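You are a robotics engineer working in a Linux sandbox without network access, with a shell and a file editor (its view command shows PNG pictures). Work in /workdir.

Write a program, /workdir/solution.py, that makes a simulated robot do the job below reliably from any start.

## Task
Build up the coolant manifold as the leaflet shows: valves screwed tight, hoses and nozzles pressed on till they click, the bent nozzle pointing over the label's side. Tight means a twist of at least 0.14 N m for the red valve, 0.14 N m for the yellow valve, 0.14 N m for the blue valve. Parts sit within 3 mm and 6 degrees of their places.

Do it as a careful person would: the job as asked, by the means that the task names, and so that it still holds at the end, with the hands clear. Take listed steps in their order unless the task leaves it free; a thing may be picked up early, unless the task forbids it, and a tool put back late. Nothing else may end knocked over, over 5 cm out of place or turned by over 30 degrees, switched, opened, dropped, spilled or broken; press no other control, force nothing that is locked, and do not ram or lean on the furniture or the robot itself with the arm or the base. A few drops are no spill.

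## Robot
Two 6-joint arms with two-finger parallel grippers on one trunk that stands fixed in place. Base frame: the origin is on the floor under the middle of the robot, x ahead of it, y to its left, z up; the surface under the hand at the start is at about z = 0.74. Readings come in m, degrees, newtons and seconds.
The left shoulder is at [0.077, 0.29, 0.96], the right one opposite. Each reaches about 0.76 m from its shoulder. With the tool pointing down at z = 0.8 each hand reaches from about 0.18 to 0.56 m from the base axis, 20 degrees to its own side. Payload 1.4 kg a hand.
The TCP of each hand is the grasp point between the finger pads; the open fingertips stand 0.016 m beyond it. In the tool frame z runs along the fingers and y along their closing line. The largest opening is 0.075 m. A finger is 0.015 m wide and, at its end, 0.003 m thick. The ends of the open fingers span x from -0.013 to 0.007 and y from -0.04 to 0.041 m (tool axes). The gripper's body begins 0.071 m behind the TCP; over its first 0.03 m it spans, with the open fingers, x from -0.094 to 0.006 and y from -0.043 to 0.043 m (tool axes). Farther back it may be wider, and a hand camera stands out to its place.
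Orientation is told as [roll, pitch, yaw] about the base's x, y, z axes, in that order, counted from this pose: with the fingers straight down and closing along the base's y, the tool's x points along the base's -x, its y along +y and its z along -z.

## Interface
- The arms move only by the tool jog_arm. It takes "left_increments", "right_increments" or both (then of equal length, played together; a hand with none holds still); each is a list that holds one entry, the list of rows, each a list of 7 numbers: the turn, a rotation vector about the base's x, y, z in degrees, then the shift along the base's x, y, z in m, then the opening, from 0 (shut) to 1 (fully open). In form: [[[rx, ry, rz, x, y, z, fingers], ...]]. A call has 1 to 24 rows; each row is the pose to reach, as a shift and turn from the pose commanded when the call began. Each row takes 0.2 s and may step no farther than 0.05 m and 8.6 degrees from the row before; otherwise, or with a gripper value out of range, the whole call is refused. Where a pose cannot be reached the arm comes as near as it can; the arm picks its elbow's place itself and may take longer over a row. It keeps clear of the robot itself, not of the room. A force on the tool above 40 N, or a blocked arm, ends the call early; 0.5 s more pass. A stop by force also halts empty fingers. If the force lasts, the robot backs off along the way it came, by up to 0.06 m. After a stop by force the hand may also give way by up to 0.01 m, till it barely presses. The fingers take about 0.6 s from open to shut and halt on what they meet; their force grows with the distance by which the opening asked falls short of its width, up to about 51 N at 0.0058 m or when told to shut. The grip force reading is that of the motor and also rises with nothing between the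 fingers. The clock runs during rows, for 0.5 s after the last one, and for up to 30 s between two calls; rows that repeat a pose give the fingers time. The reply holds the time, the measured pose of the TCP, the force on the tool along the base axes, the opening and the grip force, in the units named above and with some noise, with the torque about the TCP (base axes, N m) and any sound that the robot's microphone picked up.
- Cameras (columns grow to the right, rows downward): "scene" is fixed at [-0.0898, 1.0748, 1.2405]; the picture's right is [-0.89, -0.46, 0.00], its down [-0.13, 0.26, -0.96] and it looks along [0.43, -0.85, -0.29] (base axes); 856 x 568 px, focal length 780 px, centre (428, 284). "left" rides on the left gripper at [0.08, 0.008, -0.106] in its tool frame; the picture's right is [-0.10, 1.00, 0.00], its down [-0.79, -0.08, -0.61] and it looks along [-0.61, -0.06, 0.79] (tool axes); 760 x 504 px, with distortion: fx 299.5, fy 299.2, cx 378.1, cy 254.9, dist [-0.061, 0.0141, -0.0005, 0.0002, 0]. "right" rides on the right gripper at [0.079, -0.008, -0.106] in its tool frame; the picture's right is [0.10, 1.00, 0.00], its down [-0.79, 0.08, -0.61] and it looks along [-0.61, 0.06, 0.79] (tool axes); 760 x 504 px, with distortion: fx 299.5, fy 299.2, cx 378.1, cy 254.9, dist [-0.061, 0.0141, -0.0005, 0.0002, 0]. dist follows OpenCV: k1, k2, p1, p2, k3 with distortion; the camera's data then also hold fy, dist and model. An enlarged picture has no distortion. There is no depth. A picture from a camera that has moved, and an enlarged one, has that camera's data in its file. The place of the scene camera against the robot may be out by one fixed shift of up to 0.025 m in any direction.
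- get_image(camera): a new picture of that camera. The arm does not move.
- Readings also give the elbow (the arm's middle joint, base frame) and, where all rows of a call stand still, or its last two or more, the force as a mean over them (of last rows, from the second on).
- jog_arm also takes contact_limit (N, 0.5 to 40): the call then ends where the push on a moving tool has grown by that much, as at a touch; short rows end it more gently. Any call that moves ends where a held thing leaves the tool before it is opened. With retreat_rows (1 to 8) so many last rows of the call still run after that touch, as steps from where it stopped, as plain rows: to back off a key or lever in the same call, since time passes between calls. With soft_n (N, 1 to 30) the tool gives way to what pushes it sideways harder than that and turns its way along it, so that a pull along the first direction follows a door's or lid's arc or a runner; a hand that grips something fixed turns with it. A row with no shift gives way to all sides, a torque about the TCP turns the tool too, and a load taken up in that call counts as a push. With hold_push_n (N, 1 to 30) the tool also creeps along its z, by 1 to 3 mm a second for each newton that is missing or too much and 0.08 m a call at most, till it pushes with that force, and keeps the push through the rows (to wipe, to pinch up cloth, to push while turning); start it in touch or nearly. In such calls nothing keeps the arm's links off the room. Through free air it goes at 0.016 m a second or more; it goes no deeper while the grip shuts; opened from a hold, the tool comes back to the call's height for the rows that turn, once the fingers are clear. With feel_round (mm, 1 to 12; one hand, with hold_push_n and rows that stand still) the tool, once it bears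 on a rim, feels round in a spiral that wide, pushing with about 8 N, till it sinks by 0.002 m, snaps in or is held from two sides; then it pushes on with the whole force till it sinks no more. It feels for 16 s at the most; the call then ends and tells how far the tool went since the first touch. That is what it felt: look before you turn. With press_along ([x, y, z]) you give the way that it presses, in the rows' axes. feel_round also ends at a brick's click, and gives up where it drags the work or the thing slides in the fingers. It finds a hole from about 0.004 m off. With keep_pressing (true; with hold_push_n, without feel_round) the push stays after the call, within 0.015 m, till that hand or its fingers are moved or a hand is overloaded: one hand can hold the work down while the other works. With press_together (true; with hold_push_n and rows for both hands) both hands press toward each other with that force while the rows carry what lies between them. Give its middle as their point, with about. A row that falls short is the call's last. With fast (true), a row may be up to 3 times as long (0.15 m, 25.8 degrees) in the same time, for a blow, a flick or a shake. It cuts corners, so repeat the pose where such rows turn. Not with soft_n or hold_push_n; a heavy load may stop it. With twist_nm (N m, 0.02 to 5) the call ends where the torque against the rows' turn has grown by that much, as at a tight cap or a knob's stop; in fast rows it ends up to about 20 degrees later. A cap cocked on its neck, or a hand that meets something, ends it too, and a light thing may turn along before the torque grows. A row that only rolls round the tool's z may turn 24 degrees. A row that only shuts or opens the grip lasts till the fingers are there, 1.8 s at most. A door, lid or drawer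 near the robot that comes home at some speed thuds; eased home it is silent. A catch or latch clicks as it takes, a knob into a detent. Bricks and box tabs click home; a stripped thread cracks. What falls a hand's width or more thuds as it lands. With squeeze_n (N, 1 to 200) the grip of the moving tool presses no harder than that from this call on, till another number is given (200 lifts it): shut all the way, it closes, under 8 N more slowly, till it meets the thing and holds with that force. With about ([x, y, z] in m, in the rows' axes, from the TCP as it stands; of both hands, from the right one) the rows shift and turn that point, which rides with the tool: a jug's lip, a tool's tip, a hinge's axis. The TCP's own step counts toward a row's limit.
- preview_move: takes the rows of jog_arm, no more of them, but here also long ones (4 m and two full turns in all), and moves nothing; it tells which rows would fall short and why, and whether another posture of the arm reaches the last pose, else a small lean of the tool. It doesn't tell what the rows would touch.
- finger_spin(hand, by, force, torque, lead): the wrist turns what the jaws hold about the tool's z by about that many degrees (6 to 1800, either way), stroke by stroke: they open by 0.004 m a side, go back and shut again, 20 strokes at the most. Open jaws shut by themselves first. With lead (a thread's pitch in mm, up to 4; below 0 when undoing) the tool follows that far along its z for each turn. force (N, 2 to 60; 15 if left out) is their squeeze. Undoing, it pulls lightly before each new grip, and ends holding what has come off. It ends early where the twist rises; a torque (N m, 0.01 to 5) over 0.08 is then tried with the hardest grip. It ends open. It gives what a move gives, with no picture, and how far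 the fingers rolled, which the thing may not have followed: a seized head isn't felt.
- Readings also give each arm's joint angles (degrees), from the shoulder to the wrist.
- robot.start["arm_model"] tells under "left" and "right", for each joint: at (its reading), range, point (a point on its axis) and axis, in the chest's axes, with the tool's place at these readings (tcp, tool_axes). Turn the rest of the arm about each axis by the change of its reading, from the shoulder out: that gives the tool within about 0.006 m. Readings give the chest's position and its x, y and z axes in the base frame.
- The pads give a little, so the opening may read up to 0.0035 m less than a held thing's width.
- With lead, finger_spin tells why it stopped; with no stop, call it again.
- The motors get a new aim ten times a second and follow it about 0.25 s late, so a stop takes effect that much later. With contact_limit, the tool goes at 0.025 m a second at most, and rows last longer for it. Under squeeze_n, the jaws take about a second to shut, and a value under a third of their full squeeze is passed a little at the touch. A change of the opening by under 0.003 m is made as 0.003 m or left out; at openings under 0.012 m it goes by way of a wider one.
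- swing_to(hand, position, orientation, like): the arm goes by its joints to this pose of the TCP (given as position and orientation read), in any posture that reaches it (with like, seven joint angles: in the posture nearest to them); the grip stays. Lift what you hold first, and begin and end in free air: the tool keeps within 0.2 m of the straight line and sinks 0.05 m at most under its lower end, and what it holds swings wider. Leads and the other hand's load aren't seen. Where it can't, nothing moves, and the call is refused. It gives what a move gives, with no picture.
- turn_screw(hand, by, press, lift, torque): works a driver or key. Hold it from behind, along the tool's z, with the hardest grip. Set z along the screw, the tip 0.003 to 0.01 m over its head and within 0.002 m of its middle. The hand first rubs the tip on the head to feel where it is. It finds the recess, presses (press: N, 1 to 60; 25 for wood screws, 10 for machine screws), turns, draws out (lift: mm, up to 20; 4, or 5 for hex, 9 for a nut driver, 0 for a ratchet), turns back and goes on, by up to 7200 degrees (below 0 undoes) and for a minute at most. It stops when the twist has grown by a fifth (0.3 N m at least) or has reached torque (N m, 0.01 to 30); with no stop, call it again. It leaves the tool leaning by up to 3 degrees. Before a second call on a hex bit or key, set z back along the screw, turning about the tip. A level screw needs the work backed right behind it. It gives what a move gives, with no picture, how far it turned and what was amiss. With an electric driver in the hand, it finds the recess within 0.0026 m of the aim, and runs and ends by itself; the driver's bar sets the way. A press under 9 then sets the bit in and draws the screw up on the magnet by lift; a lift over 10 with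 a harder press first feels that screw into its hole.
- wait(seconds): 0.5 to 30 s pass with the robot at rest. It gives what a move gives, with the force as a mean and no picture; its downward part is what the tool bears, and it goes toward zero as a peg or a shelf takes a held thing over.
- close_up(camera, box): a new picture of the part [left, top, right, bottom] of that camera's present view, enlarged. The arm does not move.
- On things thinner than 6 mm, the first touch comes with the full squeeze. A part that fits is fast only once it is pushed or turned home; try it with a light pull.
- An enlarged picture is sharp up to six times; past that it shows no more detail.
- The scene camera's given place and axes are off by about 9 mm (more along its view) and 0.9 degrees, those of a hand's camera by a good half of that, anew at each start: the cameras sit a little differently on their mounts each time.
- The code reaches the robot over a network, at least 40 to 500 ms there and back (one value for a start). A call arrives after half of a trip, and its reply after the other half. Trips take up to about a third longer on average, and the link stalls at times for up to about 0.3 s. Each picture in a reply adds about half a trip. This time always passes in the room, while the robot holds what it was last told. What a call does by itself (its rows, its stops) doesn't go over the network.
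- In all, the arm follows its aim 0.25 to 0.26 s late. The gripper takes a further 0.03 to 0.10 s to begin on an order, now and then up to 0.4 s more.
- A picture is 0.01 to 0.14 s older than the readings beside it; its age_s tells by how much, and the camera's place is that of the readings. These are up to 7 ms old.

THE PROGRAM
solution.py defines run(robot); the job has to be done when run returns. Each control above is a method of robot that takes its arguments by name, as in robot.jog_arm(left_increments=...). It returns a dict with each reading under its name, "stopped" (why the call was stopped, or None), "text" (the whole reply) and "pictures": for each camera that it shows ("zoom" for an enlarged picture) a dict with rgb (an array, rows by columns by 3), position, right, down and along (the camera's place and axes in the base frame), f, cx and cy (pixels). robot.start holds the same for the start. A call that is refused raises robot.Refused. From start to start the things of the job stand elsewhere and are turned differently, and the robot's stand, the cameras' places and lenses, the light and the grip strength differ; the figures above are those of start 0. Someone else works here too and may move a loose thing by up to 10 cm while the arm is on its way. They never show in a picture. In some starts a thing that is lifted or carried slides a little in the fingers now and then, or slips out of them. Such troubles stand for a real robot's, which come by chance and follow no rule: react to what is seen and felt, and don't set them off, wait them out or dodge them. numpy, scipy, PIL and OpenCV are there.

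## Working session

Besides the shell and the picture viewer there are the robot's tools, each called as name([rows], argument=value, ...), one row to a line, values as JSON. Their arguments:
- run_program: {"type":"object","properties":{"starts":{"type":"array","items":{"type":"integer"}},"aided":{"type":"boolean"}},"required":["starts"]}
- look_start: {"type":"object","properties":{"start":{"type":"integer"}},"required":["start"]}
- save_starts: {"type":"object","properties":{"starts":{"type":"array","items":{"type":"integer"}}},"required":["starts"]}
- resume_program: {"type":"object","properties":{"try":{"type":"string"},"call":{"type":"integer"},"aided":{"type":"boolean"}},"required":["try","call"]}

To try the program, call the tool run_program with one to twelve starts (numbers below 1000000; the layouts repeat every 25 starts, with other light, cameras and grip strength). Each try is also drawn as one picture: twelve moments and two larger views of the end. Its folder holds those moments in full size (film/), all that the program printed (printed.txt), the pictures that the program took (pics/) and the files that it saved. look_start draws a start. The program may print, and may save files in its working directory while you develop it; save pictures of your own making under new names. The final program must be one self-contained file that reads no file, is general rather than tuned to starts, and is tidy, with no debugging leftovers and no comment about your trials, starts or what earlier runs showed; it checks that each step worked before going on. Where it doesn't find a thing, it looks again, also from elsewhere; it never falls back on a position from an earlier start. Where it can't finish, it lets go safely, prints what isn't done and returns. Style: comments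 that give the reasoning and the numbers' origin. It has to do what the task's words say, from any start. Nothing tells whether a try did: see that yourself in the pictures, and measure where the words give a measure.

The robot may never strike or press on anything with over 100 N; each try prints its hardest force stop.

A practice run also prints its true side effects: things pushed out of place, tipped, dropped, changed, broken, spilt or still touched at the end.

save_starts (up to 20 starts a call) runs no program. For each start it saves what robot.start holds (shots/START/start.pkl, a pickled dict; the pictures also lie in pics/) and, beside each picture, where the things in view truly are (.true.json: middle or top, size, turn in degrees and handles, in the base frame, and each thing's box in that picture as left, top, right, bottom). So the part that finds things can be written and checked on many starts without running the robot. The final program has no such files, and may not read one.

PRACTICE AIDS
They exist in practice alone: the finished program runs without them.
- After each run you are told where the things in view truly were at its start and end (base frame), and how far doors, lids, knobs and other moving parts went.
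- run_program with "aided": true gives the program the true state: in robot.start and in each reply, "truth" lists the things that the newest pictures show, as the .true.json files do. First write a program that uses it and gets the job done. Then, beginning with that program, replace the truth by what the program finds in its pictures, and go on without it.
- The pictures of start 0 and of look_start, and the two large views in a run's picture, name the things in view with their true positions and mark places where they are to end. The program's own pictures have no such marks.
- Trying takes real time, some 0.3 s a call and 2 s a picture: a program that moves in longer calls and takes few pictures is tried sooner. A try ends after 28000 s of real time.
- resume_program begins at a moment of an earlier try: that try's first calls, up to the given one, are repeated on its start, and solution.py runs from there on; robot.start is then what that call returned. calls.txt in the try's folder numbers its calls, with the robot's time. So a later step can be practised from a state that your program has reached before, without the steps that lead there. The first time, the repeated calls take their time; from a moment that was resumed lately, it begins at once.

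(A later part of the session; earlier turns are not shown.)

```bash
cd /workdir/dev; cat world.py plan.py
```

```text
from parts import *
#BEGIN
def solid(x, y, z, radius=0.0):
    """A box (ranges in mm) whose sides are grown by radius; with no extent in x and y it is a cylinder."""
    low, high = np.array([x, y, z], float).T / 1000
    return pose(p=(low + high) / 2), (high - low) / 2, radius / 1000


def cylinder(z0, z1, radius, y=0.0):
    return solid((0, 0), (y, y), (z0, z1), radius)


def solids_of(kind, T):
    length = kind.length * 1000
    own = {'valve': [cylinder(9, 23, 13.9), cylinder(23, 49, 12.2), cylinder(0, 61, 7)],
           'hose': [cylinder(0, length - 16, 11), cylinder(0, length, 7)],
           'nozzle': [cylinder(0, 17, 11), cylinder(0, length, 6.5)]}[kind.family]
    if not kind.round:
        own.append(solid((0, 0), (-13, 13), (27, 43), 3) if kind.colour == 'yellow' else solid((-18, 0), (0, 0), (25, 34), 4))
    return [(T @ frame, half, radius) for frame, half, radius in own]


MANIFOLD_SOLIDS = ([solid((-19.5, 19.5), (-105, 105), (-20, BLOCK_TOP)), solid((-23.5, 23.5), (-129, 129), (-20, 3)),
                    solid((-15, 15), (-123, 123), (-20, 6)), solid((-8, 8), (-113, -105), (-20, 22))]
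                   + [cylinder(0, RING_TOP, RING_RADIUS, port[1] * 1000) for port in PORTS.values()])
STAND = solid((-300, 165), (-500, 500), (0, 900))


def distance_to(solids, P):
    nearest = np.full(P.shape[:-1], 1.0)
    for frame, half, radius in solids:
        d = np.abs((P - frame[:3, 3]) @ frame[:3, :3]) - half
        across = np.hypot(np.maximum(d[..., 0], 0), np.maximum(d[..., 1], 0)) + np.minimum(np.maximum(d[..., 0], d[..., 1]), 0) - radius
        nearest = np.minimum(nearest, np.hypot(np.maximum(across, 0), np.maximum(d[..., 2], 0)) + np.minimum(np.maximum(across, d[..., 2]), 0))
    return nearest


def hand_balls(gap):
    """The hand as balls (x, y, z, radius) in the tool frame; the fingers' balls are points on their faces."""
    balls = []
    for back in (0, 7, 15, 24, 35, 50, 70, 87):
        edge, thick = np.interp(back, [0, 35, 70], [-11, -42, -94]), 3.5 + 0.2 * back + 0.0015 * back ** 2
        for x in np.linspace(6, edge, 3 + back // 15):
            balls += [(x, side * (gap * 500 + out), 16 - back, 0) for side in (-1, 1) for out in (0, thick)]
    balls += [(x, y, -86, 18) for x in (-80, -44, -8) for y in (-30, 0, 30)]
    balls += [(-44, 0, -125, 42), (-44, 0, -175, 42), (20, 0, -122, 13), (50, 0, -118, 13), (85, 0, -112, 21)]
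    return np.array(balls) / 1000


def wrist_balls(hand, T):
    """The wrist as balls in the base frame, for tool poses T: its tilt motor stands 88 mm out from the hand's axis."""
    centre = T[..., :3, 3] + T[..., :3, :3] @ WRIST_IN_TOOL
    across = unit(np.cross(UP, centre - [0.06, 0.3 * SIDE[hand], 0]))
    out = unit(np.cross(T[..., :3, 2], across))
    back = np.cross(out, across)
    places = [centre + a * out + b * back for a, b in ((0.042, 0), (0.068, 0), (0.02, 0.07))]
    return np.stack(places, -2), np.array([0.042, 0.042, 0.054])


class Clutter:
    """A height map of all that stands on the bench and is neither the manifold nor a part."""
    CELL, CORNER, SHAPE = 0.0025, np.array([0.15, -0.7]), (320, 560)
    LEVELS = np.r_[0.016, 0.024, np.arange(0.035, 0.3, 0.03)]

    def __init__(self):
        self.grid = self.CORNER + self.CELL * np.stack(np.indices(self.SHAPE), -1)
        self.votes = np.zeros(self.SHAPE + (4,), np.float32)
        self.distances = None

    def add(self, view, known, weight=1.0):
        """A cell is taken where the picture shows no bench both at its foot and 10 mm over it."""
        C = view.camera
        bench = np.maximum(view.map('bench'), known)
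        level = np.median(view.smooth[::4, ::4, 1][view.map('bench')[::4, ::4] > 0.5].tolist() or [120])
        paper = view.map('wood') < 0.5
        paper = (paper & (view.smooth.min(2) > 1.15 * level)).astype(np.float32)
        free, usable = 0, 1
        for height in (0.001, 0.011):
            P = apply(inv(C), np.concatenate([self.grid, np.full(self.SHAPE + (1,), TABLE + height)], -1))
            uv = view.project(P)
            inside = view.inside(uv, 2) & (P[..., 2] > 0.55 * np.linalg.norm(P, axis=-1))
            free = np.maximum(free, inside * (sample(view.map('bench'), uv) > 0.5))
            usable = usable * inside * (sample(known, uv) == 0)
        usable = np.maximum(usable, free)
        steep = weight * usable * ((C[2, 3] - TABLE) / np.linalg.norm(P, axis=-1)) ** 4
        taken = 1 - free
        self.votes += np.stack([2 * free, taken, taken * sample(view.map('wood'), uv), taken * sample(paper, uv)], -1) * steep[..., None]
        self.distances = None

    def forget(self, points):
        """Clear the cells under a part that was taken for clutter before it was found."""
        mask = np.zeros(self.SHAPE, np.uint8)
        draw(mask, ((points[:, :2] - self.CORNER) / self.CELL)[:, ::-1])
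        self.votes[(grown(mask, 4) > 0) & (self.votes[..., 2] < 0.5 * self.votes[..., 1])] = 0
        self.distances = None

    def heights(self):
        free, taken, wood, paper = np.moveaxis(self.votes, -1, 0)
        solid_ = cv2.morphologyEx((taken > free).astype(np.uint8), cv2.MORPH_OPEN, np.ones((3, 3), np.uint8))
        share = lambda votes: cv2.blur(votes * solid_, (9, 9)) / (cv2.blur(taken * solid_, (9, 9)) + 1e-9)
        heights = np.where(share(wood) > 0.3, 0.016, 0.035) * solid_
        heights[cv2.distanceTransform(solid_, cv2.DIST_L2, 5) * self.CELL > 0.022] += 0.008
        sheet = cv2.morphologyEx((solid_ * share(paper) > 0.3).astype(np.uint8), cv2.MORPH_OPEN, np.ones((9, 9), np.uint8))
        sheet[self.grid[..., 0] < 0.5] = 0
        behind = np.maximum.accumulate(grown(sheet, 4) & grown(solid_, 0), 0)
        return np.maximum(heights, np.minimum(1.4 * self.CELL * behind.cumsum(0), 0.29))

    def distance(self, P):
        if self.distances is None:
            heights = self.heights()
            self.distances = np.stack([cv2.distanceTransform((heights <= below).astype(np.uint8), cv2.DIST_L2, 5)
                                       for below in np.r_[0, self.LEVELS[:-1] + 1e-4]], -1) * self.CELL - self.CELL
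        i, j = np.moveaxis(np.clip(np.round((P[..., :2] - self.CORNER) / self.CELL), 0, np.array(self.SHAPE) - 1).astype(int), -1, 0)
        across, over = np.minimum(self.distances[i, j], 1), (P[..., 2:] - TABLE - self.LEVELS).astype(np.float32)
        return np.where((across > 0) & (over > 0), np.hypot(across, over), np.maximum(across, over)).min(-1)


class World:
    def __init__(self, calibration):
        self.calibration, self.clutter = calibration, Clutter()
        self.loose, self.placed, self.built, self.blocked = {}, {}, {}, []

    @property
    def manifold(self):
        return self.calibration.manifold

    def supposing(self, loose=(), built=()):
        """The same world with some parts put elsewhere or fitted."""
        other = copy.copy(self)
        other.built = {**self.built, **dict(built)}
        other.loose = {kind: T for kind, T in {**self.loose, **dict(loose)}.items() if kind not in other.built}
        return other

    def fixed_body(self):
        return MANIFOLD + [piece for kind, T in self.built.items() for piece in placed(kind.body, T)]

    def solids(self, without=()):
        M = self.manifold
        things = [(kind, M @ T) for kind, T in {**self.built, **self.placed}.items()] + list(self.loose.items())
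        return ([STAND] + [(M @ frame, half, radius) for frame, half, radius in MANIFOLD_SOLIDS]
                + [piece for kind, T in things if kind not in without for piece in solids_of(kind, T)])

    def distance(self, P, without=()):
        """From points to the nearest thing on the bench, or 0.06 where nothing is nearer than that."""
        nearest = np.minimum(self.clutter.distance(P), 0.11)
        flat, out = P.reshape(-1, 3), nearest.reshape(-1)
        for piece in self.solids(without):
            reach = np.abs(piece[0][:3, :3]) @ (piece[1] + [piece[2], piece[2], 0]) + 0.08
            near = np.nonzero((np.abs(flat - piece[0][:3, 3]) < reach).all(1))[0]
            out[near] = np.minimum(out[near], distance_to([piece], flat[near]))
        return nearest

    def clearance(self, arm, T, balls, without=(), floor=True):
        """The least room round the wrist and these balls of the hand, for each tool pose."""
        wrist, radii = wrist_balls(arm.hand, T)
        P = np.concatenate([apply(T, balls[:, :3]), wrist], -2)
        nearest = self.distance(P, without)
        return ((np.minimum(nearest, P[..., 2] - TABLE) if floor else nearest) - np.r_[balls[:, 3], radii]).min(-1)

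    def rise(self, arm, q, balls):
        """Joint angles straight up from q, every 20 mm, till the hand has 40 mm of room. Nothing on the bench
        overhangs, so this is the safe way out from among things, and in."""
        T = arm.fk(q)
        Q = np.array([q] + [arm.joints(shifted(T, height * UP)) for height in np.arange(0.02, 0.25, 0.02)])
        return list(Q[:np.minimum(self.clearance(arm, arm.fk(Q), balls), 0.04).argmax() + 1])

    def spare(self, arm, route, balls):
        """How much more room a route has than it needs: 35 mm, as a fast arm cuts corners, but less near its ends."""
        T = arm.fk(subdivide(arm.hand, route, 0.015, 6))
        room = self.clearance(arm, T, balls)
        gone = np.r_[0, np.cumsum(np.linalg.norm(np.diff(T[:, :3, 3], axis=0), axis=1))]
        needed = np.minimum(0.035, np.minimum(0.7 * room[0] + 0.25 * gone, 0.7 * room[-1] + 0.25 * (gone[-1] - gone)))
        return (room - needed)[1:-1].min(initial=1.0)

    def route(self, arm, goal, balls):
        """Joint waypoints to the goal: straight there if that is short and free, else up, across by the lowest free way, and down.
        The arm trails by a quarter of a second, so it stands for two rows before it goes down."""
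        if near(arm.tool, arm.fk(goal), 0.06, 45) and self.spare(arm, [arm.q, goal], balls) >= 0:
            return [goal]
        up, down = self.rise(arm, arm.q, balls), self.rise(arm, goal, balls)[::-1]
        a, b, lift, high = up[-1], down[0], np.array([0, -1.0, 0, 0, 0, 0]), np.array([0, -10, 95, 20, 0, 0])
        ways = [[]] + [[(a + b) / 2 + angle * lift] for angle in (8, 16, 26)]
        ways += [[a + first * lift, b + last * lift] for first, last in ((8, 8), (4, 18), (18, 4), (18, 18), (30, 30), (45, 45))]
        ways += [[high + keep * (a - high), high + keep * (b - high)] for keep in ([1, 0, 0, 0, 1, 1], [1, 0, 0, 1, 1, 1], [1, 0.5, 0.5, 0.5, 1, 1])]
        best = -np.inf, []
        for way in ways:
            best = max(best, (self.spare(arm, [a, *way, b], balls), way), key=lambda entry: entry[0])
            if best[0] >= 0:
                break
        return up[1:] + best[1] + [b] * 2 * (len(down) > 1) + down
from world import *
#BEGIN
DEPTHS, PITCH = {'valve': 0.009, 'hose': 0.0122, 'nozzle': 0.0122}, 0.0015
RESTS = {'valve': 0.005, 'hose': 0.001, 'nozzle': 0.007}
COLUMNS = [list(column) for column in zip(VALVES, HOSES, NOZZLES)]
PAD = -0.003
SLANT = 0.02
TIP_CORNERS = np.array([[x, side, 0.016] for x in (-0.011, 0.006) for side in (-1, 1)])
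HOLDS = {'valve': (40, 17), 'hose': (20.5, 36.5, 8, 52.5, 68.5), 'nozzle': (8.5, 6.5)}


def column_of(kind):
    return next(column for column in COLUMNS if kind in column)


def seat_of(kind):
    """Where the part belongs, in the manifold's frame."""
    column = column_of(kind)
    below = column[:column.index(kind)]
    height = sum(part.length - DEPTHS[part.family] for part in below) - DEPTHS[kind.family]
    return pose(p=PORTS[column[0].colour] + height * UP)


def resting(kind, turn=0.0):
    """Where the part stands before it is fast."""
    return shifted(seat_of(kind) @ about_z(turn), RESTS[kind.family] * UP)


def grid(*ranges):
    return [axis.ravel().astype(float) for axis in np.meshgrid(*ranges, indexing='ij')]


def turned(axis, degrees):
    return rot(np.multiply.outer(degrees, axis))


def about_z(degrees):
    return pose(turned(UP, degrees))


def grasp(heading, lean, height, depth=0.005, across=PAD):
    """The tool's pose in a part's frame when the axis, at this height, lies this deep between the pads."""
    R = turned(UP, heading) @ turned([0, -1.0, 0], lean) @ DOWN
    return pose(R, np.multiply.outer(height, UP) - R @ [across, 0, depth])


def balls_of(kind, H):
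    """A part at H in the tool frame, as balls along its axis."""
    z = np.linspace(0.009, kind.length - 0.007, 6)
    radius = np.interp(z / kind.length, [0, 0.6, 1], [0.014 if kind.family == 'valve' else 0.011, 0.012, 0.008 if kind.round else 0.018])
    return np.c_[apply(H, np.outer(z, UP)), radius]


def padded(balls, extra=0.006):
    """The body of the hand and the camera get a wider berth than the fingers, whose place is better known."""
    return balls + np.outer(ramp(-balls[:, 2], 0.0, 0.09) * extra, [0, 0, 0, 1])


def lowest_corner(tool, gap):
    """The height of the fingertips' lowest corner, with the pads this far apart (the tips are 3.3 mm thick)."""
    half = np.broadcast_to(gap / 2 + 0.0033, tool.shape[:-2])
    corners = TIP_CORNERS * np.stack([np.ones_like(half), half, np.ones_like(half)], -1)[..., None, :]
    return tool[..., 2, 3] + np.einsum('...ij,...j->...i', corners, tool[..., 2, :3]).min(-1)


def way_in(tool):
    """The way to come in between the fingers: as near to the vertical as the plane midway between them allows."""
    closing = tool[..., :3, 1]
    return unit(UP - closing * closing[..., 2:])


def way_out(tool):
    """The way to take open fingers off a standing part: upward and back along themselves."""
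    return unit(UP - tool[..., :3, 2])


def pinches(kind, G):
    """Whether a finger would meet the fan's blade or the bent nozzle's spout before it meets the socket."""
    if kind.round:
        return np.zeros(len(G), bool)
    points = ([[x, s * y, z] for x in (-3, 3) for s in (-1, 1) for y, z in ((11.5, 32), (13.5, 36), (16, 40), (15.6, 43))]
              if kind.colour == 'yellow' else [[-x, y, z] for x in (12, 17, 21.7) for y in (-4, 4) for z in (26, 33)])
    P = apply(inv(G), np.array(points) / 1000) * 1000
    covered = (P[..., 2] < 17) & (P[..., 0] < 7) & (P[..., 0] > -12 - (16 - P[..., 2]) * 83 / 87)
    return (covered & (np.abs(P[..., 1]) > 10.7)).any(1)


class Choice:
    """One of the grasps, by an arm. The fingers come down from over to tool, opened to gap, and shut to width at this
    height on the part's axis; as they shut, the part swings round to the pose gripped."""

    def __init__(self, cost, arm, gap, grasps, k):
        self.cost, self.arm, self.gap, self.width, self.height = cost, arm, gap, grasps.width[k], grasps.height[k]
        self.tool, self.gripped = grasps.T @ grasps.G[k], grasps.T @ grasps.swing[k]
        top = apply(grasps.T, grasps.kind.points)[:, 2].max()
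        self.over = shifted(self.tool, max(0.045, top + 0.02 - lowest_corner(self.tool, gap)) * UP)


def cheapest(choices):
    return min((choice for choice in choices if choice), key=lambda choice: choice.cost, default=None)
< truncated lines 291-299 >
...oints)[:, 2].min(), abs(down[2]) < 0.7
        heights = [h / 1000 for h in HOLDS[kind.family] if h < kind.length * 1000 - 15]
        below = np.degrees(np.arctan2(down[1], down[0]))
        if lying:
            tilt, flip, lean, height, skew = grid(np.arange(-42, 43, 6), (0, 1), np.arange(45, 156, 5), heights, skews)
            heading, lean = below + tilt + 180 * flip, lean * (1 - 2 * flip)
        else:
            heading, lean, height, skew = grid(np.arange(0, 360, 10), np.arange(-20, 71, 5), heights, [0])
        G = grasp(heading, lean, height, 0.004)
        width = np.where((kind.family == 'valve') & (height < 0.024), 0.0278, 0.022)
        if lying and kind.length < 0.065:
            roll, yaw, slope, flip = grid(np.arange(-50, 51, 5), (-10, 0, 10), (-10, 0, 10), (-90, 90))
            R = turned(UP, below + roll) @ rot([0, -90, 0]) @ DOWN @ turned(UP, flip + yaw) @ turned([1.0, 0, 0], slope)
            G = np.concatenate([G, pose(R, kind.middle - R @ [0.0, 0, 0.004])])
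            width, lean, height, skew = (np.r_[old, np.full(len(R), new)] for old, new in (
                (width, kind.length), (lean, np.nan), (height, kind.length / 2), (skew, 0)))
        # Back off along the fingers till their tips, once shut, just clear the bench.
        tool = T @ G
        back = np.maximum(0, (self.floor + 0.0008 - lowest_corner(tool, width)) / np.maximum(-tool[:, 2, 2], 0.05))
        G[:, :3, 3] -= G[:, :3, 2] * back[:, None]
        sine, cosine = np.abs(np.sin(np.radians(lean))), np.abs(np.cos(np.radians(lean)))
        overlap = np.where(np.isnan(lean), 0.014 - back, (0.012 - back) * sine + 0.008 * cosine)
        keep = (overlap > 0.001) & (tool[:, 2, 2] < -0.3) & (np.isnan(lean) | ~pinches(kind, G))
        keep &= (skew == 0) | (np.abs(height - kind.length / 2) < 0.016)
        self.lean, self.height, self.width, skew = lean[keep], height[keep], width[keep], skew[keep]
        middle = pose(p=np.outer(self.height, UP))
        self.swing = middle @ pose(turned(down, skew)) @ inv(middle)
        self.G = self.swing @ G[keep]
        self.span = (self.width + 0.024 * np.abs(np.sin(np.radians(skew)))) / np.cos(np.radians(skew))
        slant = np.degrees(np.arcsin(np.abs(tool[keep, 2, 1]))) * lying
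        self.shallow = 8 * ramp(overlap[keep], 0.007, 0.001) ** 2
        self.cost = SLANT * slant ** 2 + self.shallow + 8 * np.isnan(self.lean)
        self.cost += (0.012 if kind.family == 'nozzle' else 0.005) * skew ** 2 + (skew != 0)
        if not lying and kind.family == 'nozzle':
            self.cost += 0.3 * np.abs(self.lean - 15)

    def best(self, world, arm, extra):
        """The cheapest of these grasps for this arm, or None. Cost: each term is some 10 where it gets risky."""
        tool = self.T @ self.G
        margin = np.minimum(arm.ik(tool)[1], arm.ik(shifted(tool, 0.045 * UP))[1])
        cost = np.where(margin > 1.5, self.cost + extra + 12 * ramp(margin, 14, 1.5) ** 2, np.inf)
        cost += 10 * sum(near(tool, T, 0.15, 25) for T in world.blocked)
        order, best = np.argsort(cost)[:np.isfinite(cost).sum()], None
        for batch in np.array_split(order, 1 + len(order) // 60):
            if not len(batch) or best and cost[batch[0]] > best.cost:
                break
            for span, (play, penalty) in itertools.product(set(self.span[batch]), ((0.014, 0.0), (0.008, 4.0))):
                pick, gap = batch[self.span[batch] == span], min(0.075, span + play)
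                balls, way = padded(hand_balls(gap)), way_in(tool[pick])
                sunk = np.maximum(0, self.floor - lowest_corner(tool[pick], gap))
                at = shifted(tool[pick], way * (sunk / way[:, 2])[:, None])
                rooms = [world.clearance(arm, shifted(at, lift), balls, [self.kind], floor=False) for lift in (0, 0.02 * way, 0.05 * UP, 0.1 * UP)]
                room, low = np.min(rooms, 0), (apply(at, balls[:, :3])[..., 2] - balls[:, 3] - self.floor).min(-1)
                penalty += 15 * ramp(room, 0.007, 0.0) ** 2 + 6 * ramp(np.min(rooms[2:], 0), 0.03, 0.005)
                total = np.where((room > 0) & (low > -0.002), cost[pick] + penalty, np.inf)
                if np.isfinite(total.min()):
                    best = cheapest([best, Choice(total.min(), arm, gap, self, pick[total.argmin()])])
        return best


def fitting(world, arm, kind, G):
    """For parts held by the grasps G: the cost of this arm's best way to put them on their seat, and their turn then."""
    seat = world.manifold @ seat_of(kind)
    turns = np.arange(0, 360, 10.0)
    tool = (seat @ about_z(turns))[None] @ G[:, None]
    q, margin = arm.ik(np.stack([tool, shifted(tool, 0.04 * UP)]))
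    margin = margin.min(0)
    cost = np.where(margin > 3, 12 * ramp(margin, 18, 3) ** 2 + 0.05 * np.abs(q[0, ..., 4]) + 0.02 * np.abs(q[0, ..., 5]), np.inf)
    if not kind.round:
        cost += 0.02 * np.abs(off_turn(kind, turns))
    ok = np.isfinite(cost)
    room = world.clearance(arm, tool[ok], padded(hand_balls(0.036)), column_of(kind))
    cost[ok] += np.where(room > 0.002, 15 * ramp(room, 0.015, 0.002) ** 2, np.inf)
    return cost.min(1), turns[cost.argmin(1)]


def off_turn(kind, turn):
    """How far a nozzle is turned from where it should point; the fan looks the same after half a turn."""
    period = 180 if kind.colour == 'yellow' else 360
    return (turn + period / 2) % period - period / 2


LEANS = np.arange(15, 86, 5.0)


def lean_costs(world, arm, kind, height):
    """The cost of fitting, for each of LEANS. Small leans press best; beyond 85 degrees the camera meets the bench."""
    return fitting(world, arm, kind, grasp(0 * LEANS, LEANS, height + 0 * LEANS))[0] + 0.15 * np.abs(LEANS - 45)


def unlike(tool, aimed):
    return 0.0 if aimed is None else 0.15 * np.linalg.norm(rotvec(tool[:, :3, :3] @ aimed[:3, :3].T), axis=1)


def plan_any(world, arms, kind, aimed=None):
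    """The safest way to take the part at all."""
    grasps = Grasps(kind, world.loose[kind], (-30, -15, 0, 15, 30))
    extra = 60 * np.abs(grasps.height - 0.45 * kind.length) + unlike(grasps.T @ grasps.G, aimed)
    return cheapest(grasps.best(world, arm, extra) for arm in arms)


def plan_direct(world, arms, kind, aimed=None):
    """The best way to take the part so that the same hand can fit it, with its camera on the socket's side."""
    grasps, choices = Grasps(kind, world.loose[kind]), []
    for arm in arms:
        extra = np.full(len(grasps.G), np.inf)
        for height in set(grasps.height[grasps.lean > 0]):
            if kind.family != 'valve' or height > 0.024:
                costs = lean_costs(world, arm, kind, height) + 150 * abs(height - HOLDS[kind.family][0] / 1000)
                for lean, cost in zip(LEANS, costs):
                    extra[(grasps.lean == lean) & (grasps.height == height)] = cost
        extra[lowest_corner(grasps.G, grasps.width) < -0.0052] = np.inf
        choices.append(grasps.best(world, arm, extra + grasps.shallow + unlike(grasps.T @ grasps.G, aimed)))
    return cheapest(choices)


def in_sight(world, arm, tool, kind, T, without):
    """For each tool pose, the share of the axis of a part at T that nothing hides from the hand's camera."""
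    eye, axis = (tool @ arm.mount)[:, None, None, :3, 3], apply(T, np.outer(np.linspace(0.1, 0.9, 5) * kind.length, UP))
    rays = axis + (eye - axis) * np.linspace(0.06, 0.9, 22)[:, None, None]
    return ramp(world.distance(rays, without).min(1), -0.003, 0.005).mean(1)


def plan_outlook(world, kind, choice):
    """The pose and gap from which to look at a part: over the grasp, where the errors are those of the grasp, unless
    from there the part is hidden or has the manifold behind it. The fingers open wider, to be out of the picture."""
    arm, T, over, gap = choice.arm, world.loose[kind], choice.over, min(0.075, choice.gap + 0.025)
    turn, lift, upright = grid((0, -20, 20, -40, 40, -70, 70), (0, 0.04, 0.08), (0, 0.5, 1))
    middle, raising = apply(T, kind.middle), Rotation.align_vectors([-UP], [over[:3, 2]])[0].as_rotvec(degrees=True)
    tool = pose(turned(UP, turn) @ turned(raising, upright), middle + np.outer(lift, UP)) @ shifted(over, -middle)
    sight = middle - (tool @ arm.mount)[:, :3, 3]
    behind = middle + sight * (TABLE + 0.002 - middle[2]) / np.minimum(sight[:, 2:], -0.01)
    cost = 0.01 * np.abs(turn) + 8 * lift + 0.02 * upright * np.linalg.norm(raising)
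    cost += 3 * ramp(in_sight(world, arm, tool, kind, T, [kind]), 0.7, 0) + 2 * ramp(distance_to(world.solids(KINDS), behind), 0.008, -0.005)
    room = world.clearance(arm, tool, padded(hand_balls(gap)))
    cost += np.where((arm.ik(tool)[1] > 1) & (room > 0.008), 1.5 * ramp(room, 0.02, 0.008), np.inf)
    return (tool[cost.argmin()], gap) if np.isfinite(cost.min()) else (over, choice.gap)


def plan_laying(world, arms, arm, kind, H):
    """Where to lay a part that this arm holds at H, so that it can then be taken for fitting: its pose, or None."""
    x, y, heading = grid(np.arange(0.27, 0.44, 0.03), np.arange(-0.32, 0.33, 0.04), np.arange(0, 360, 15))
    lying = pose(turned(UP, heading) @ rot([0, kind.tilt, 0]), np.c_[x, y, np.full_like(x, TABLE + 0.011)]) @ pose(p=-kind.middle)
    height, later = HOLDS[kind.family][0] / 1000, np.full(len(x), 60.0)
    for other in arms:
        for lean, cost in zip(LEANS, lean_costs(world, other, kind, height)):
            if lean > kind.tilt - 42 and np.isfinite(cost):
                tool = lying @ grasp(0, lean, height)
                margin = np.minimum(other.ik(tool)[1], other.ik(shifted(tool, 0.045 * UP))[1])
                later = np.minimum(later, cost + 40 * ramp(margin, 25, 0) ** 2)
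    room = world.distance(apply(lying, np.outer(np.linspace(0, kind.length, 4), UP)), [kind]).min(1)
    ports = np.linalg.norm(lying[:, None, :2, 3] - apply(world.manifold, list(PORTS.values()))[:, :2], axis=2).min(1)
    later += np.where(room > 0.025, 15 * ramp(room, 0.07, 0.025) + 8 * ramp(ports, 0.18, 0.1), np.inf)
    later += 10 * np.linalg.norm(lying[:, :2, 3] - arm.tool[:2, 3], axis=1)
    # Of the rolls about its axis, those that leave the fingers level and upright; a nozzle rocks back from 30 degrees.
    rolls = np.arange(0, 360, 15.0)
    rests = np.array(kind.rolls if kind.colour == 'blue' else (0, 180))
    rock = 0 * rolls if kind.round else np.abs((rolls[:, None] - rests + 180) % 360 - 180).min(1)
    T = lying[:, None] @ about_z(rolls)
    tool = T @ inv(H)
    drop = np.maximum(TABLE - apply(T[0], kind.points)[..., 2].min(1), TABLE - lowest_corner(tool[0], arm.gap + 0.008))
    fall = apply(T[0], kind.points)[..., 2].min(1) + drop - TABLE
    T, tool = shifted(T, np.outer(drop, UP)), shifted(tool, np.outer(drop, UP))
    margin = np.minimum(arm.ik(tool)[1], arm.ik(shifted(tool, 0.045 * UP))[1])
    cost = later[:, None] + 0.01 * rock ** 2 + 1500 * fall + 20 * (1 + tool[..., 2, 2]) + 12 * ramp(margin, 14, 3) ** 2
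    cost[(margin < 3) | (tool[..., 2, 2] > -0.5)] = np.inf
    order = np.argsort(cost, axis=None)[:min(600, np.isfinite(cost).sum())]
    T, tool, cost = T.reshape(-1, 4, 4)[order], tool.reshape(-1, 4, 4)[order], cost.ravel()[order]
    clear = world.clearance(arm, tool, padded(hand_balls(min(0.075, arm.gap + 0.02))), [kind], floor=False) > 0.008
    T, cost = T[clear][:48:4], cost[clear][:48:4]
    for k, candidate in enumerate(T):
        then = plan_direct(world.supposing(loose={kind: candidate}), arms, kind)
        cost[k] += then.cost if then else 100
    return T[cost.argmin()] if len(T) else None


def sweeps(world, arm, kind, height, gap):
    """The unbroken ranges of heading through which this arm can turn about a standing part: (lean, headings, joints)."""
    leans, headings = np.arange(5, 61, 5.0), np.arange(-180, 181, 5.0)
    lean, heading = grid(leans, headings)
    tool = world.manifold @ seat_of(kind) @ grasp(heading, lean, height + 0 * lean)
    q, margin = arm.ik(tool)
    ok = (margin > 7) & (np.abs(q[:, 4]) < 60)
    ok[ok] = world.clearance(arm, tool[ok], padded(hand_balls(gap)), column_of(kind)) > 0.004
    for lean, row, joints in zip(leans, ok.reshape(len(leans), -1), q.reshape(len(leans), -1, 6)):
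        for first, end in np.flatnonzero(np.diff(np.r_[0, row, 0])).reshape(-1, 2):
            yield lean, headings[first:end], joints[first:end]


VALVE_HOLD, VALVE_GAP, TOP_GAP, WIDE_GAP, TIGHT = 0.040, 0.042, 0.040, 0.052, 0.2


def plan_screwing(world, arms, kind, present):
    """The arm, lean and end headings of the longest stroke; the arm that is there already gets 25 degrees' credit."""
    plans = [(headings[-1] - headings[0] - 0.8 * lean + 25 * (arm is present), arm, lean, headings[-1], headings[0])
             for arm in arms for lean, headings, _ in sweeps(world, arm, kind, VALVE_HOLD, VALVE_GAP) if len(headings) > 6]
    return max(plans, key=lambda plan: plan[0])[1:] if plans else None


def plan_pressing(world, arms, kind, turn, present):
    """A grasp from above on a part that stands at this turn, from which it can be turned right (or nearer to that) and
    pressed hard: the arm, lean, heading, and the least and the greatest heading that it may be turned to."""
    height, plans = top_hold(kind), []
    needed = 0.0 if kind.round else -off_turn(kind, turn)
    for arm in arms:
        for lean, headings, q in sweeps(world, arm, kind, height, TOP_GAP):
            ends = np.clip(headings + needed, headings[0], headings[-1])
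            per_newton, give = yielding(q, np.zeros((len(q), 3)))
            tool = arm.fk(q)
            way = np.minimum(*(world.clearance(arm, shifted(tool, far * way_out(tool)), padded(hand_balls(gap)), column_of(kind))
                               for far, gap in ((0.025, TOP_GAP), (0.055, WIDE_GAP))))
            way = 20 * ramp(way, 0.01, -0.005) ** 2 + 20 * ramp(arm.ik(shifted(tool, 0.055 * way_out(tool)))[1], 5, -5)
            way += 15 * ramp(in_sight(world, arm, tool, kind, world.manifold @ seat_of(kind), column_of(kind)), 0.6, 0.2)
            pressed = q + 26 * per_newton
            room = np.minimum(pressed - LIMITS[:, 0], LIMITS[:, 1] - pressed).min(1)
            cost = way + np.interp(ends, headings, way + 2 * give + 10 * ramp(room, 4, -8) + 0.05 * np.abs(q[:, 4]) + 0.01 * np.abs(q[:, 5]))
            cost += 0.3 * np.abs(ends - headings - needed) + 15 * (np.abs(ends - headings - needed) > 0.5) + 6 * (arm is not present)
            cost += 0.02 * np.abs(q - arm.q).max(1) + 4 * ramp(np.minimum(ends - headings[0], headings[-1] - ends), 15, 0)
            for error in (-8, 8):
                cost[pinches(kind, grasp(headings - turn + error, lean + 0 * headings, height + 0 * headings, 0.007))] = np.inf
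            plans.append((cost.min(), arm, lean, headings[cost.argmin()], headings[0], headings[-1]))
    best = min(plans, key=lambda plan: plan[0], default=[np.inf])
    return best[1:] if np.isfinite(best[0]) else None


def top_hold(kind):
    return 0.010 if kind.family == 'nozzle' else 0.0365
```

```bash
cd /workdir/dev; cat job.py dbg.py y2.py
```

```text
from plan import *
#BEGIN
RING_POINTS = np.vstack([points for points, _ in RINGS])


class Trouble(Exception):
    """A step did not work; the job goes on from what is then seen and felt."""


class Eyes:
    """Moving the arms about the bench, and measuring with their cameras."""

    def __init__(self, robot):
        self.latest = dict(robot.start)
        self.arms = []
        self.arms += [Arm(robot, hand, self.latest, self.arms) for hand in SIDE]
        self.calibration = Calibration(self.arms)
        self.world = World(self.calibration)
        self.last_seen, self.laid, self.lost, self.fast = {}, dict.fromkeys(KINDS, 0), set(KINDS), set()

    def route(self, arm, q):
        balls = [padded(hand_balls(gap)) for gap in ([arm.gap] if arm.load else {0.01, arm.gap, arm.opening * 0.075})]
        return self.world.route(arm, q, np.vstack(balls + ([balls_of(arm.load, arm.hold)] if arm.load else [])))

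    def park(self, arm):
        home = PARK * [SIDE[arm.hand], 1, 1, 1, 1, 1]
        if np.abs(arm.q - home).max() > 12:
            arm.follow(self.route(arm, home) if self.calibration.place is not None else [home])

    def travel(self, arm, T, hold=2):
        """Go to this pose round all that is known to be in the way, with the other arm parked."""
        self.park(self.arms[arm is self.arms[0]])
        q = arm.joints(T)
        for metres, degrees in ((0.007, 2), (0.012, 3.5), (0.02, 6)):
            arm.follow(self.route(arm, q), hold=hold)
            self.check_load(arm)
            if near(arm.tool, arm.fk(q), metres, degrees):
                return
            note('travel missed', arm.q - q, arm.force)
            arm.anchored = False
        self.world.blocked.append(T)
        arm.follow(self.world.rise(arm, arm.q, hand_balls(arm.gap)))
        raise Trouble('the %s arm does not get through' % arm.hand)

    def check_load(self, arm):
        if arm.load and arm.gap < 0.003:
            kind, arm.load = arm.load, None
            self.last_seen[kind] = arm.tool[:3, 3]
            self.lose(kind, 'is not in the fingers')

    def lose(self, kind, how):
        """The part has to be sought; till it is found, its old place still counts as taken."""
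        self.lost.add(kind)
        self.fast.discard(kind)
        self.laid[kind] = 0
        raise Trouble('the %s %s' % (kind.name, how))

    def calibrate(self, arm):
        """Five enlarged pictures of the rings, from postures as unlike each other as can be."""
        rng, n = np.random.default_rng(0), 4000
        R = (turned(UP, rng.uniform(-80, 80, n)) @ turned([1.0, 0, 0], rng.uniform(-35, 35, n))
             @ turned([0, -1.0, 0], rng.uniform(-10, 60, n)) @ DOWN)
        camera = self.world.manifold[:3, 3] + 0.035 * UP - (R @ unit([-0.25, 0, 1])) * rng.uniform(0.24, 0.34, (n, 1))
        T = pose(R, camera - R @ arm.mount[:3, 3])
        q, margin = arm.ik(T)
        q = q[(margin > 12) & (q[:, 2] > 45) & (T[:, 2, 3] > 0.93) & (camera[:, 2] > 0.92) & (T[:, 0, 3] > 0.27)]
        used = [sighting[0] for sighting in self.calibration.sightings[arm]] + [arm.q]
        for _ in range(5):
            used.append(q[np.linalg.norm(q[:, None] - np.array(used), axis=2).min(1).argmax()])
        for q in sorted(used[-5:], key=lambda q: q[5]):
            arm.follow([q], hold=3)
            view = arm.look(apply(self.world.manifold, RING_POINTS), 0.03 if len(self.calibration.sightings[arm]) < 3 else 0.015)
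            rings = find_rings(view)
            if rings:
                self.calibration.add(view, *rings)

    def survey(self):
        """Each arm looks over its half of the bench and measures its own errors; then the parts and all else are mapped."""
        views = []
        self.park(self.arms[0])
        for arm in self.arms:
            self.park(self.arms[arm is self.arms[0]])
            own = []
            for T in viewpoints(arm):
                arm.follow([ik(arm.hand, T)[0]], hold=3)
                own.append(arm.look())
                rings = find_rings(own[-1])
                if rings:
                    self.calibration.add(own[-1], *rings)
            arm.tips = find_tips(own)
            if self.calibration.place is None:
                raise Trouble('the manifold was not found')
            self.calibrate(arm)
            views += own
        self.take_stock(views)

    def fixed_mask(self, view, pixels=2):
        return grown(silhouette(view, self.world.fixed_body(), inv(view.camera) @ self.world.manifold), pixels)

    def note_place(self, kind, T):
        """Enter where a part is: standing on its seat, or loose."""
        world, own = self.world, inv(self.world.manifold) @ T
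        for places in (world.loose, world.placed):
            places.pop(kind, None)
        if np.linalg.norm(own[:3, 3] - resting(kind)[:3, 3]) < 0.009 and own[2, 2] > 0.9:
            world.placed[kind] = resting(kind, turn_of(own))
        else:
            world.loose[kind] = T
        self.last_seen[kind] = apply(T, kind.middle)
        self.lost.discard(kind)

    def take_stock(self, views):
        for kind, seen in find_parts([(view, view.hidden | self.fixed_mask(view)) for view in views], KINDS).items():
            self.note_place(kind, seen.pose)
        for view in views:
            known = self.fixed_mask(view, 0)
            for kind, T in self.world.loose.items():
                known |= silhouette(view, kind.body, inv(view.camera) @ T)
            self.world.clutter.add(view, grown(known, 3) | grown(view.hidden, 3))

    def mistaken(self, seen):
        """Whether this is where another part of that colour is known to lie; parts are 22 mm thick."""
        return any(np.linalg.norm(apply(T, other.middle) - seen.middle) < 0.018 for other, T in self.world.loose.items()
                   if other is not seen.kind and other.colour == seen.kind.colour and other not in self.lost)

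    def search(self, kind):
        """Look for a part that is not where it was, first near that place and then all over the bench."""
        spot, views = self.last_seen.setdefault(kind, self.world.manifold[:3, 3]), []
        alike = [other for other in KINDS if other.colour == kind.colour and other not in self.world.built]
        seats = {kind: [self.world.manifold @ resting(kind, turn) for turn in range(0, 1 if kind.round else 360, 30)]}
        for arm in sorted(self.arms, key=lambda arm: -SIDE[arm.hand] * spot[1]):
            arm.opening = 1.0
            poses = [shifted(T, 0.03 * UP) for T in viewpoints(arm)]
            for T in sorted(poses, key=lambda T: -unit(apply(inv(T @ arm.mount), spot)) @ unit([0, -0.25, 1])):
                self.travel(arm, T, hold=3)
                view = arm.look()
                views.append((view, view.hidden | self.fixed_mask(view)))
                show('search', view, [], views[-1][1])
                seen = find_parts(views, alike, seats).get(kind) if len(views) > 1 else None
                if seen and seen.good and seen.support > 80 and (len(views) > 8 or not self.mistaken(seen)):
                    note('found', kind.name, 1000 * seen.middle, 1000 * (seen.middle - spot), np.round([seen.cover, seen.edges, seen.support], 2))
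                    self.note_place(kind, seen.pose)
                    return self.world.clutter.forget(apply(seen.pose, kind.points))
        raise Trouble('the %s is nowhere to be seen' % kind.name)

    def sight(self, arm, kind):
        """Measure a loose part in an enlarged picture of where it should be."""
        T = self.world.loose[kind]
        view = arm.look(apply(T, kind.points), 0.018)
        hidden, middle = view.hidden | self.fixed_mask(view), apply(inv(view.camera) @ T, kind.middle)
        for other, place in self.world.loose.items():
            X = inv(view.camera) @ place
            if other is not kind and (other.colour == kind.colour or apply(X, other.middle)[2] < middle[2] - 0.025):
                hidden |= silhouette(view, other.body, X)
        visible = Patch(view, middle, hidden).judge(kind.body, inv(view.camera) @ T)[2]
        if visible < 0.25:
            note('sight', kind.name, 'hidden')
            return False
        starts = inv(view.camera) @ T, Patch(view, middle, hidden).slide(kind, T, 10)[1]
        seen = max((refine(kind, view, X, hidden, degrees=[4, 4, 10], metres=[0.005, 0.005, 0.0025], first=5) for X in starts),
                   key=lambda seen: seen.merit)
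        if min(seen.cover, seen.edges) < 0.7 or not kind.round:
            note('doubt', np.round([seen.cover, seen.edges, seen.visible], 2))
            others = identify(view, view.project(middle), [kind], hidden) + [refine(kind, view, seen.X, hidden, degrees=12, first=5)]
            seen = max([seen] + others, key=lambda seen: seen.merit)
        show('sight', view, [(kind.body, seen.X)], hidden)
        note('sight', kind.name, seen.good, np.round([seen.cover, seen.edges, seen.visible], 2), np.round(1000 * (seen.middle - apply(T, kind.middle)), 1), 'tilt', round(np.degrees(np.arccos(seen.pose[2, 2]))), 'z', round(1000 * seen.middle[2], 1))
        if seen.good and not self.mistaken(seen):
            self.note_place(kind, seen.pose)
        elif visible > 0.5:
            self.lose(kind, 'is not where it was')
        return seen.good

    def feel(self, arm, view, hidden=0, again=False):
        """Measure how the part sits in the fingers, which hold its axis in the plane midway between them. The first
        picture, over the plain bench, is the surest; later ones only follow a slide or a turn between the pads."""
        kind, H = arm.load, arm.hold
        if not again:
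            H = pose(Rotation.align_vectors([H[:3, 2] * [1, 0, 1]], [H[:3, 2]])[0].as_matrix() @ H[:3, :3], H[:3, 3] * [1, 0, 1])
        across, pad, zero = H[1, :3], apply(inv(H), [PAD, 0, 0.004]), np.zeros(3)
        depth = np.cross(across, UP)
        # Its freedoms, per degree and mm: a turn between the pads, about its axis and out of their plane; three shifts.
        ways = np.array([np.radians(np.r_[axis, np.cross(pad, axis)]) for axis in (across, UP, depth)]
                        + [np.r_[zero, axis] / 1000 for axis in (UP, depth, across)])
        wide, narrow = np.array([[5, 6, 1, 3, 3, 0.7], [1.5, 0.5, 0.03, 2, 0.15, 0.02]]) * [1, 0.01 if kind.round else 1, 1, 1, 1, 1]
        hidden = silhouette(view, gripper(view.gap, 0.5), inv(arm.mount)) | hidden
        best = None
        for swing, slide, sigma in [(0, 0, narrow)] * again + [(*start, wide) for start in ((0, 0), (-12, 0), (12, 0), (0, -6), (0, 6), (-25, 0), (25, 0))]:
            X = nudge(inv(arm.mount) @ H, swing * ways[0] + slide * ways[3])
            tried = fit([(view, hidden)], kind.body, X, (ways.T * sigma ** 2) @ ways, reaches(view, X, 4, 3))
            best = tried if best is None or tried[2] > best[2] + (0.25 if again else 0.08) else best
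            if best[2] > (0.4 if again else 0.8):
                break
        X, covariance, share = best
        show('held', view, [(kind.body, X)], hidden)
        note('held', kind.name, round(share, 2), np.round(np.linalg.solve(ways.T, departure(H, arm.mount @ X)), 1), 'gap', arm.gap)
        if share > 0.4:
            arm.hold = arm.mount @ X
        elif not again:
            raise Trouble('the %s sits oddly in the fingers' % kind.name)

    def locate(self, view, M, kind, hidden):
        """The manifold's pose as this picture shows it round the part's seat, starting from M."""
        centre = seat_of(kind)
        X = inv(view.camera) @ M @ centre
        body = placed([piece for piece in self.world.fixed_body() if piece[1]], inv(centre))
        X1, covariance, share = align(view, hidden, body, X)
        show('seat', view, [(body, X1)], hidden)
        note('  seat', round(share, 2), np.round(1000 * departure(X, X1), 1), np.round(1000 * np.sqrt(np.diag(covariance))[3:], 1))
        return view.camera @ X1 @ inv(centre) if share > 0.4 else M

    def aim(self, arm, M, apart=True):
        """One enlarged picture of the held part and of what it goes onto, so that the arm's errors cancel between them."""
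        kind = arm.load
        target = apply(M @ seat_of(kind), lathe([(-25, 16), (10, 16)], 8))
        view = arm.look(np.vstack([target, apply(arm.tool @ arm.hold, kind.points)]), 0.008)
        if apart:
            self.feel(arm, view, grown(silhouette(view, self.world.fixed_body(), inv(view.camera) @ M), 5), again=True)
        return self.locate(view, M, kind, grown(view.hidden | silhouette(view, kind.body, inv(arm.mount) @ arm.hold), 3))

    def nearer_columns(self, view, M, kind):
        """The pixels of the fitted parts that stand nearer to the camera than this one; all stand in a row along y."""
        X = inv(view.camera) @ M
        away = {other: abs(inv(X)[1, 3] - seat_of(other)[1, 3]) for other in KINDS}
        nearer = [piece for other, T in self.world.built.items() if away[other] < away[kind] for piece in placed(other.body, T)]
        return grown(silhouette(view, nearer, X), 6)

    def gauge(self, arm, kind, M):
        """Measure a part that stands on its seat, not yet fast; returns the manifold's pose as this arm sees it."""
        guess = self.world.placed[kind]
        view = arm.look(np.vstack([apply(M @ guess, kind.points), apply(M @ guess, lathe([(-20, 16)], 8))]), 0.008)
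        whole = placed([piece for piece in self.world.fixed_body() if piece[1]], inv(guess)) + kind.body
        X = inv(view.camera) @ M @ guess
        X = align(view, view.hidden, whole, X)[0]
        M = self.locate(view, view.camera @ X @ inv(guess), kind, grown(view.hidden | silhouette(view, kind.body, X), 5))
        X, hidden = inv(view.camera) @ M @ guess, view.hidden | self.nearer_columns(view, M, kind)
        lean, off = (1, 0.0007) if kind in self.fast else (3, 0.0015)
        prior = spread([lean, lean, 0.01 if kind.round else 12], [off, off, 0.003])
        starts = [pose(p=dz * UP) for dz in (0, -0.002, 0.002)] if kind.round else about_z([0, -7, 7, -20, 20])
        X, _, share = max((fit([(view, hidden)], kind.body, X @ start, prior, reaches(view, X, 3)) for start in starts), key=lambda tried: tried[2])
        if kind is NOZZLES[2]:
            note('  mouth', mouth_turn(view, X))
            X = X @ about_z(mouth_turn(view, X))
        _, cover, visible = Patch(view, X[:3, 3], hidden).judge(kind.body, X)
        show('gauge', view, [(kind.body, X)], hidden)
        if visible < 0.15:
            raise Trouble('the %s cannot be seen from here' % kind.name)
        if min(share, cover) < 0.28 or share + cover < 0.9:
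            note('gauge failed', share, cover)
            self.lose(kind, 'no longer stands on its seat')
        # Distances along the line of sight are the least sure, so the part is moved along it onto the seat's axis.
        T, eye = inv(M) @ view.camera @ X, apply(inv(M), view.camera[:3, 3])
        sight, off = apply(T, kind.middle) - eye, T[:3, 3] - seat_of(kind)[:3, 3]
        T = self.world.placed[kind] = shifted(T, -sight * (off[:2] @ sight[:2]) / (sight[:2] @ sight[:2] + 0.02 ** 2))
        note('gauge', np.round([share, cover, visible], 2), np.round(1000 * off, 1), np.round(1000 * (T[:3, 3] - seat_of(kind)[:3, 3]), 1), 'tilt', round(np.degrees(np.arccos(min(1, T[2, 2]))), 1), 'turn', round(turn_of(T), 1))
        return M


def reaches(view, X, *first):
    """How far (pixels) to seek edges in each round of a fit: these millimetres first, then ever less."""
    return [max(3, round(mm * view.f[0] / X[2, 3] / 1000)) for mm in (*first, 2, 1.2, 0.7, 0.4, 0)]


def align(view, hidden, body, X):
    """Fit something that stands about where X has it, starting both there and from where its colours match best."""
    starts = X, Patch(view, X[:3, 3], hidden).match(body, X, 6)[1]
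    return max((fit([(view, hidden)], body, start, spread(0.8, 0.003), reaches(view, X, 3), X) for start in starts), key=lambda tried: tried[2])


def mouth_turn(view, X):
    """A spout that points at the camera hardly shows in the outline, but its mouth does: a dark spot 4.8 mm across in
    the blue. Gives the turn from X that this spot tells, or 0 if it is not in sight."""
    blue = view.map('blue') > 0.5
    count, labels, stats, centres = cv2.connectedComponentsWithStats((~blue).astype(np.uint8), connectivity=4)
    eye, per_mm = inv(X), view.f[0] / X[2, 3] / 1000
    for k in np.flatnonzero((stats[:, 4] > 4 * per_mm ** 2) & (stats[:, 4] < 35 * per_mm ** 2)):
        ray = eye[:3, :3] @ view.ray(centres[k])
        x, y, _ = 1000 * eye[:3, 3] + ray * (SPOUT_HEIGHT - 1000 * eye[2, 3]) / ray[2]
        if abs(np.hypot(x, y) - SPOUT_LENGTH) < 4 and view.rgb[labels == k, 2].mean() < 0.6 * view.rgb[blue, 2].mean():
            return np.degrees(np.arctan2(-y, -x))
    return 0.0


def turn_of(T):
    return np.degrees(np.arctan2(T[1, 0], T[0, 0]))


def viewpoints(arm):
    side = SIDE[arm.hand]
    return [tool_pose(np.multiply(p, [1, side, 1]), heading * side, lean) for p, heading, lean in SURVEY]
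#BEGIN
import os, sys, io, traceback
np.set_printoptions(precision=2, suppress=True, linewidth=200)
OUT = open('out.txt', 'w'); STATE = dict(n=0, t=0.0, pics=0)
def note(*a):
    print('[%d %.0fs]' % (STATE['n'], STATE['t']), *a, file=OUT); OUT.flush()
def show(tag, view, items, hidden=None):
    img = view.rgb.astype('u1').copy()
    if hidden is not None:
        img[cv2.morphologyEx(hidden, cv2.MORPH_GRADIENT, np.ones((2, 2), 'u1')) > 0] = (255, 255, 255)
    for body, X in items: overlay(view, body, X, hidden, img)
    cv2.putText(img, '%d %s' % (STATE['n'], tag), (8, 24), 0, 0.8, (255, 255, 0), 2)
    cv2.imwrite('v%03d_%s.jpg' % (STATE['n'], tag), img[..., ::-1])
    pickle.dump(dict(hand=view.arm.hand, gap=view.gap, way=view.way, read=view.read, jpg=cv2.imencode('.jpg', view.rgb.astype('u1'), [cv2.IMWRITE_JPEG_QUALITY, 97])[1], f=view.f, centre=view.centre, dist=view.dist,
                     items=[X for _, X in items], errors=view.arm.errors), open('d%03d_%s.pkl' % (STATE['n'], tag), 'wb'))
def peek(arm, tag):
    if not STATE.get('peek') or tag in ('bears', 'lifted'): return
    c = arm.robot.start['pictures'].get('scene') or STATE['scene']
    P = apply(inv(camera_pose(c)), arm.tool[:3, 3]); u, v = P[:2] / P[2] * c['f'] + [c['cx'], c['cy']]
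    a = arm.robot.close_up(camera='scene', box=[int(u - 71), int(v - 52), int(u + 71), int(v + 42)])['pictures']['zoom']['rgb']
    b = arm.look(arm.tool[None, :3, 3], 0.035).rgb.astype('u1')
    img = np.hstack([cv2.resize(a, (760, 504)), cv2.resize(b, (760, 504))]); cv2.putText(img, '%d %s' % (STATE['n'], tag), (8, 24), 0, 0.8, (255, 255, 0), 2)
    cv2.imwrite('p%03d_%s.jpg' % (STATE['n'], tag), img[..., ::-1])
def lag(arm, command, reply):
    d = departure(fk(arm.hand, arm.read)[0], fk(arm.hand, command)[0])
    print(STATE['n'], arm.hand, round(1000 * np.linalg.norm(d[3:]), 1), round(np.degrees(np.linalg.norm(d[:3])), 1), int(bool(reply['stopped'])), *(command - arm.read).round(2), *arm.read.round(1), file=LAGS); LAGS.flush()
LAGS = open('lags.txt', 'w')
class Rec:
    def __init__(s, robot): s.robot, s.start, s.Refused = robot, robot.start, robot.Refused; s.log = open('replies.txt', 'w')
    def __getattr__(s, name):
        f = getattr(s.robot, name)
        def g(**k):
            r = f(**k)
            if name != 'preview_move': STATE['n'] += 1
            STATE['t'] = r.get('time', STATE['t'])
            print('###', STATE['n'], name, {a: b for a, b in k.items() if 'increments' not in a}, '\n', r.get('text'), file=s.log); s.log.flush()
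            return r
        return g
class P(pickle.Pickler):
    def persistent_id(s, o):
        if isinstance(o, Kind): return ('kind', KINDS.index(o))
        if isinstance(o, np.ndarray) and o.ndim == 3 and o.shape == (320, 560, 4) and os.path.exists('votes.npy') and STATE.get('votes') == float(o.sum()): return ('votes', os.path.abspath('votes.npy'))
        if isinstance(o, Rec): return ('robot', 0)
        if isinstance(o, np.ndarray) and o.ndim == 3 and o.size > 300000 and o.shape[2] != 4: return ('none', 0)
def checkpoint(job, name, **extra):
    import gzip
    if not os.path.exists('votes.npy'): np.save('votes.npy', job.world.clutter.votes); STATE['votes'] = float(job.world.clutter.votes.sum())
    d, job.world.clutter.distances = job.world.clutter.distances, None
    with gzip.open('ck_%s.pkl' % name, 'wb', 1) as f:
        P(f).dump(dict(state=dict(STATE), job=job.__dict__, **extra))
    job.world.clutter.distances = d
def restore(cls, robot, path):
    class U(pickle.Unpickler):
        def persistent_load(s, i): return KINDS[i[1]] if i[0] == 'kind' else robot if i[0] == 'robot' else np.load(os.path.dirname(path) + '/votes.npy') if i[0] == 'votes' else None
        def find_class(s, m, n): return globals()[n] if n in globals() and not m.startswith(('numpy', 'builtins')) else super().find_class(m, n)
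    import gzip
    d = U(gzip.open(path, 'rb')).load(); STATE.update(d.pop('state'))
    job = cls.__new__(cls); job.__dict__.update(d.pop('job'))
    job.world.clutter.distances = None; job.world.clutter.grid = Clutter().grid
    return job, d
import types
_m = types.ModuleType('devsol'); sys.modules['devsol'] = _m
for _n, _c in list(globals().items()):
    if isinstance(_c, type) and _c.__module__ == __name__: _c.__module__ = 'devsol'; setattr(_m, _n, _c)
def run(robot):
    try: go(Rec(robot))
    except Exception: note(traceback.format_exc())
def resume(robot):
    t=robot.start['time']; path=None
    for run_ in open('/workdir/dev/resume.txt').read().split():
        for line in open('/workdir/runs/%s/calls.txt'%run_):
            w=line.split()
            if w[0].isdigit() and abs(float(w[1])-t)<0.11 and os.path.exists('/workdir/runs/%s/ck_%03d.pkl'%(run_,int(w[0]))): path='/workdir/runs/%s/ck_%03d.pkl'%(run_,int(w[0]))
    note('resume',t,path)
    J=restore(Job,robot,path)[0]; J.world.__dict__.setdefault('blocked',[]); return J
def truth(arm,name):
    r=arm.robot.get_image(camera=arm.hand)
    t=r.get('truth'); t=t.get('things',t) if isinstance(t,dict) else t
    note('   TRUTH',[(x['centre'],x['yaw'],x.get('tilt')) for x in t if name in x['name']])
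def go(robot):
    if robot.start['time']>1: J=resume(robot)
    else: J=Job(robot); J.survey(); checkpoint(J,'%03d'%STATE['n']); import resource; note('rss',resource.getrusage(resource.RUSAGE_SELF).ru_maxrss//1024)
    try: J.build()
    finally:
        for a in J.arms: J.park(a)
```

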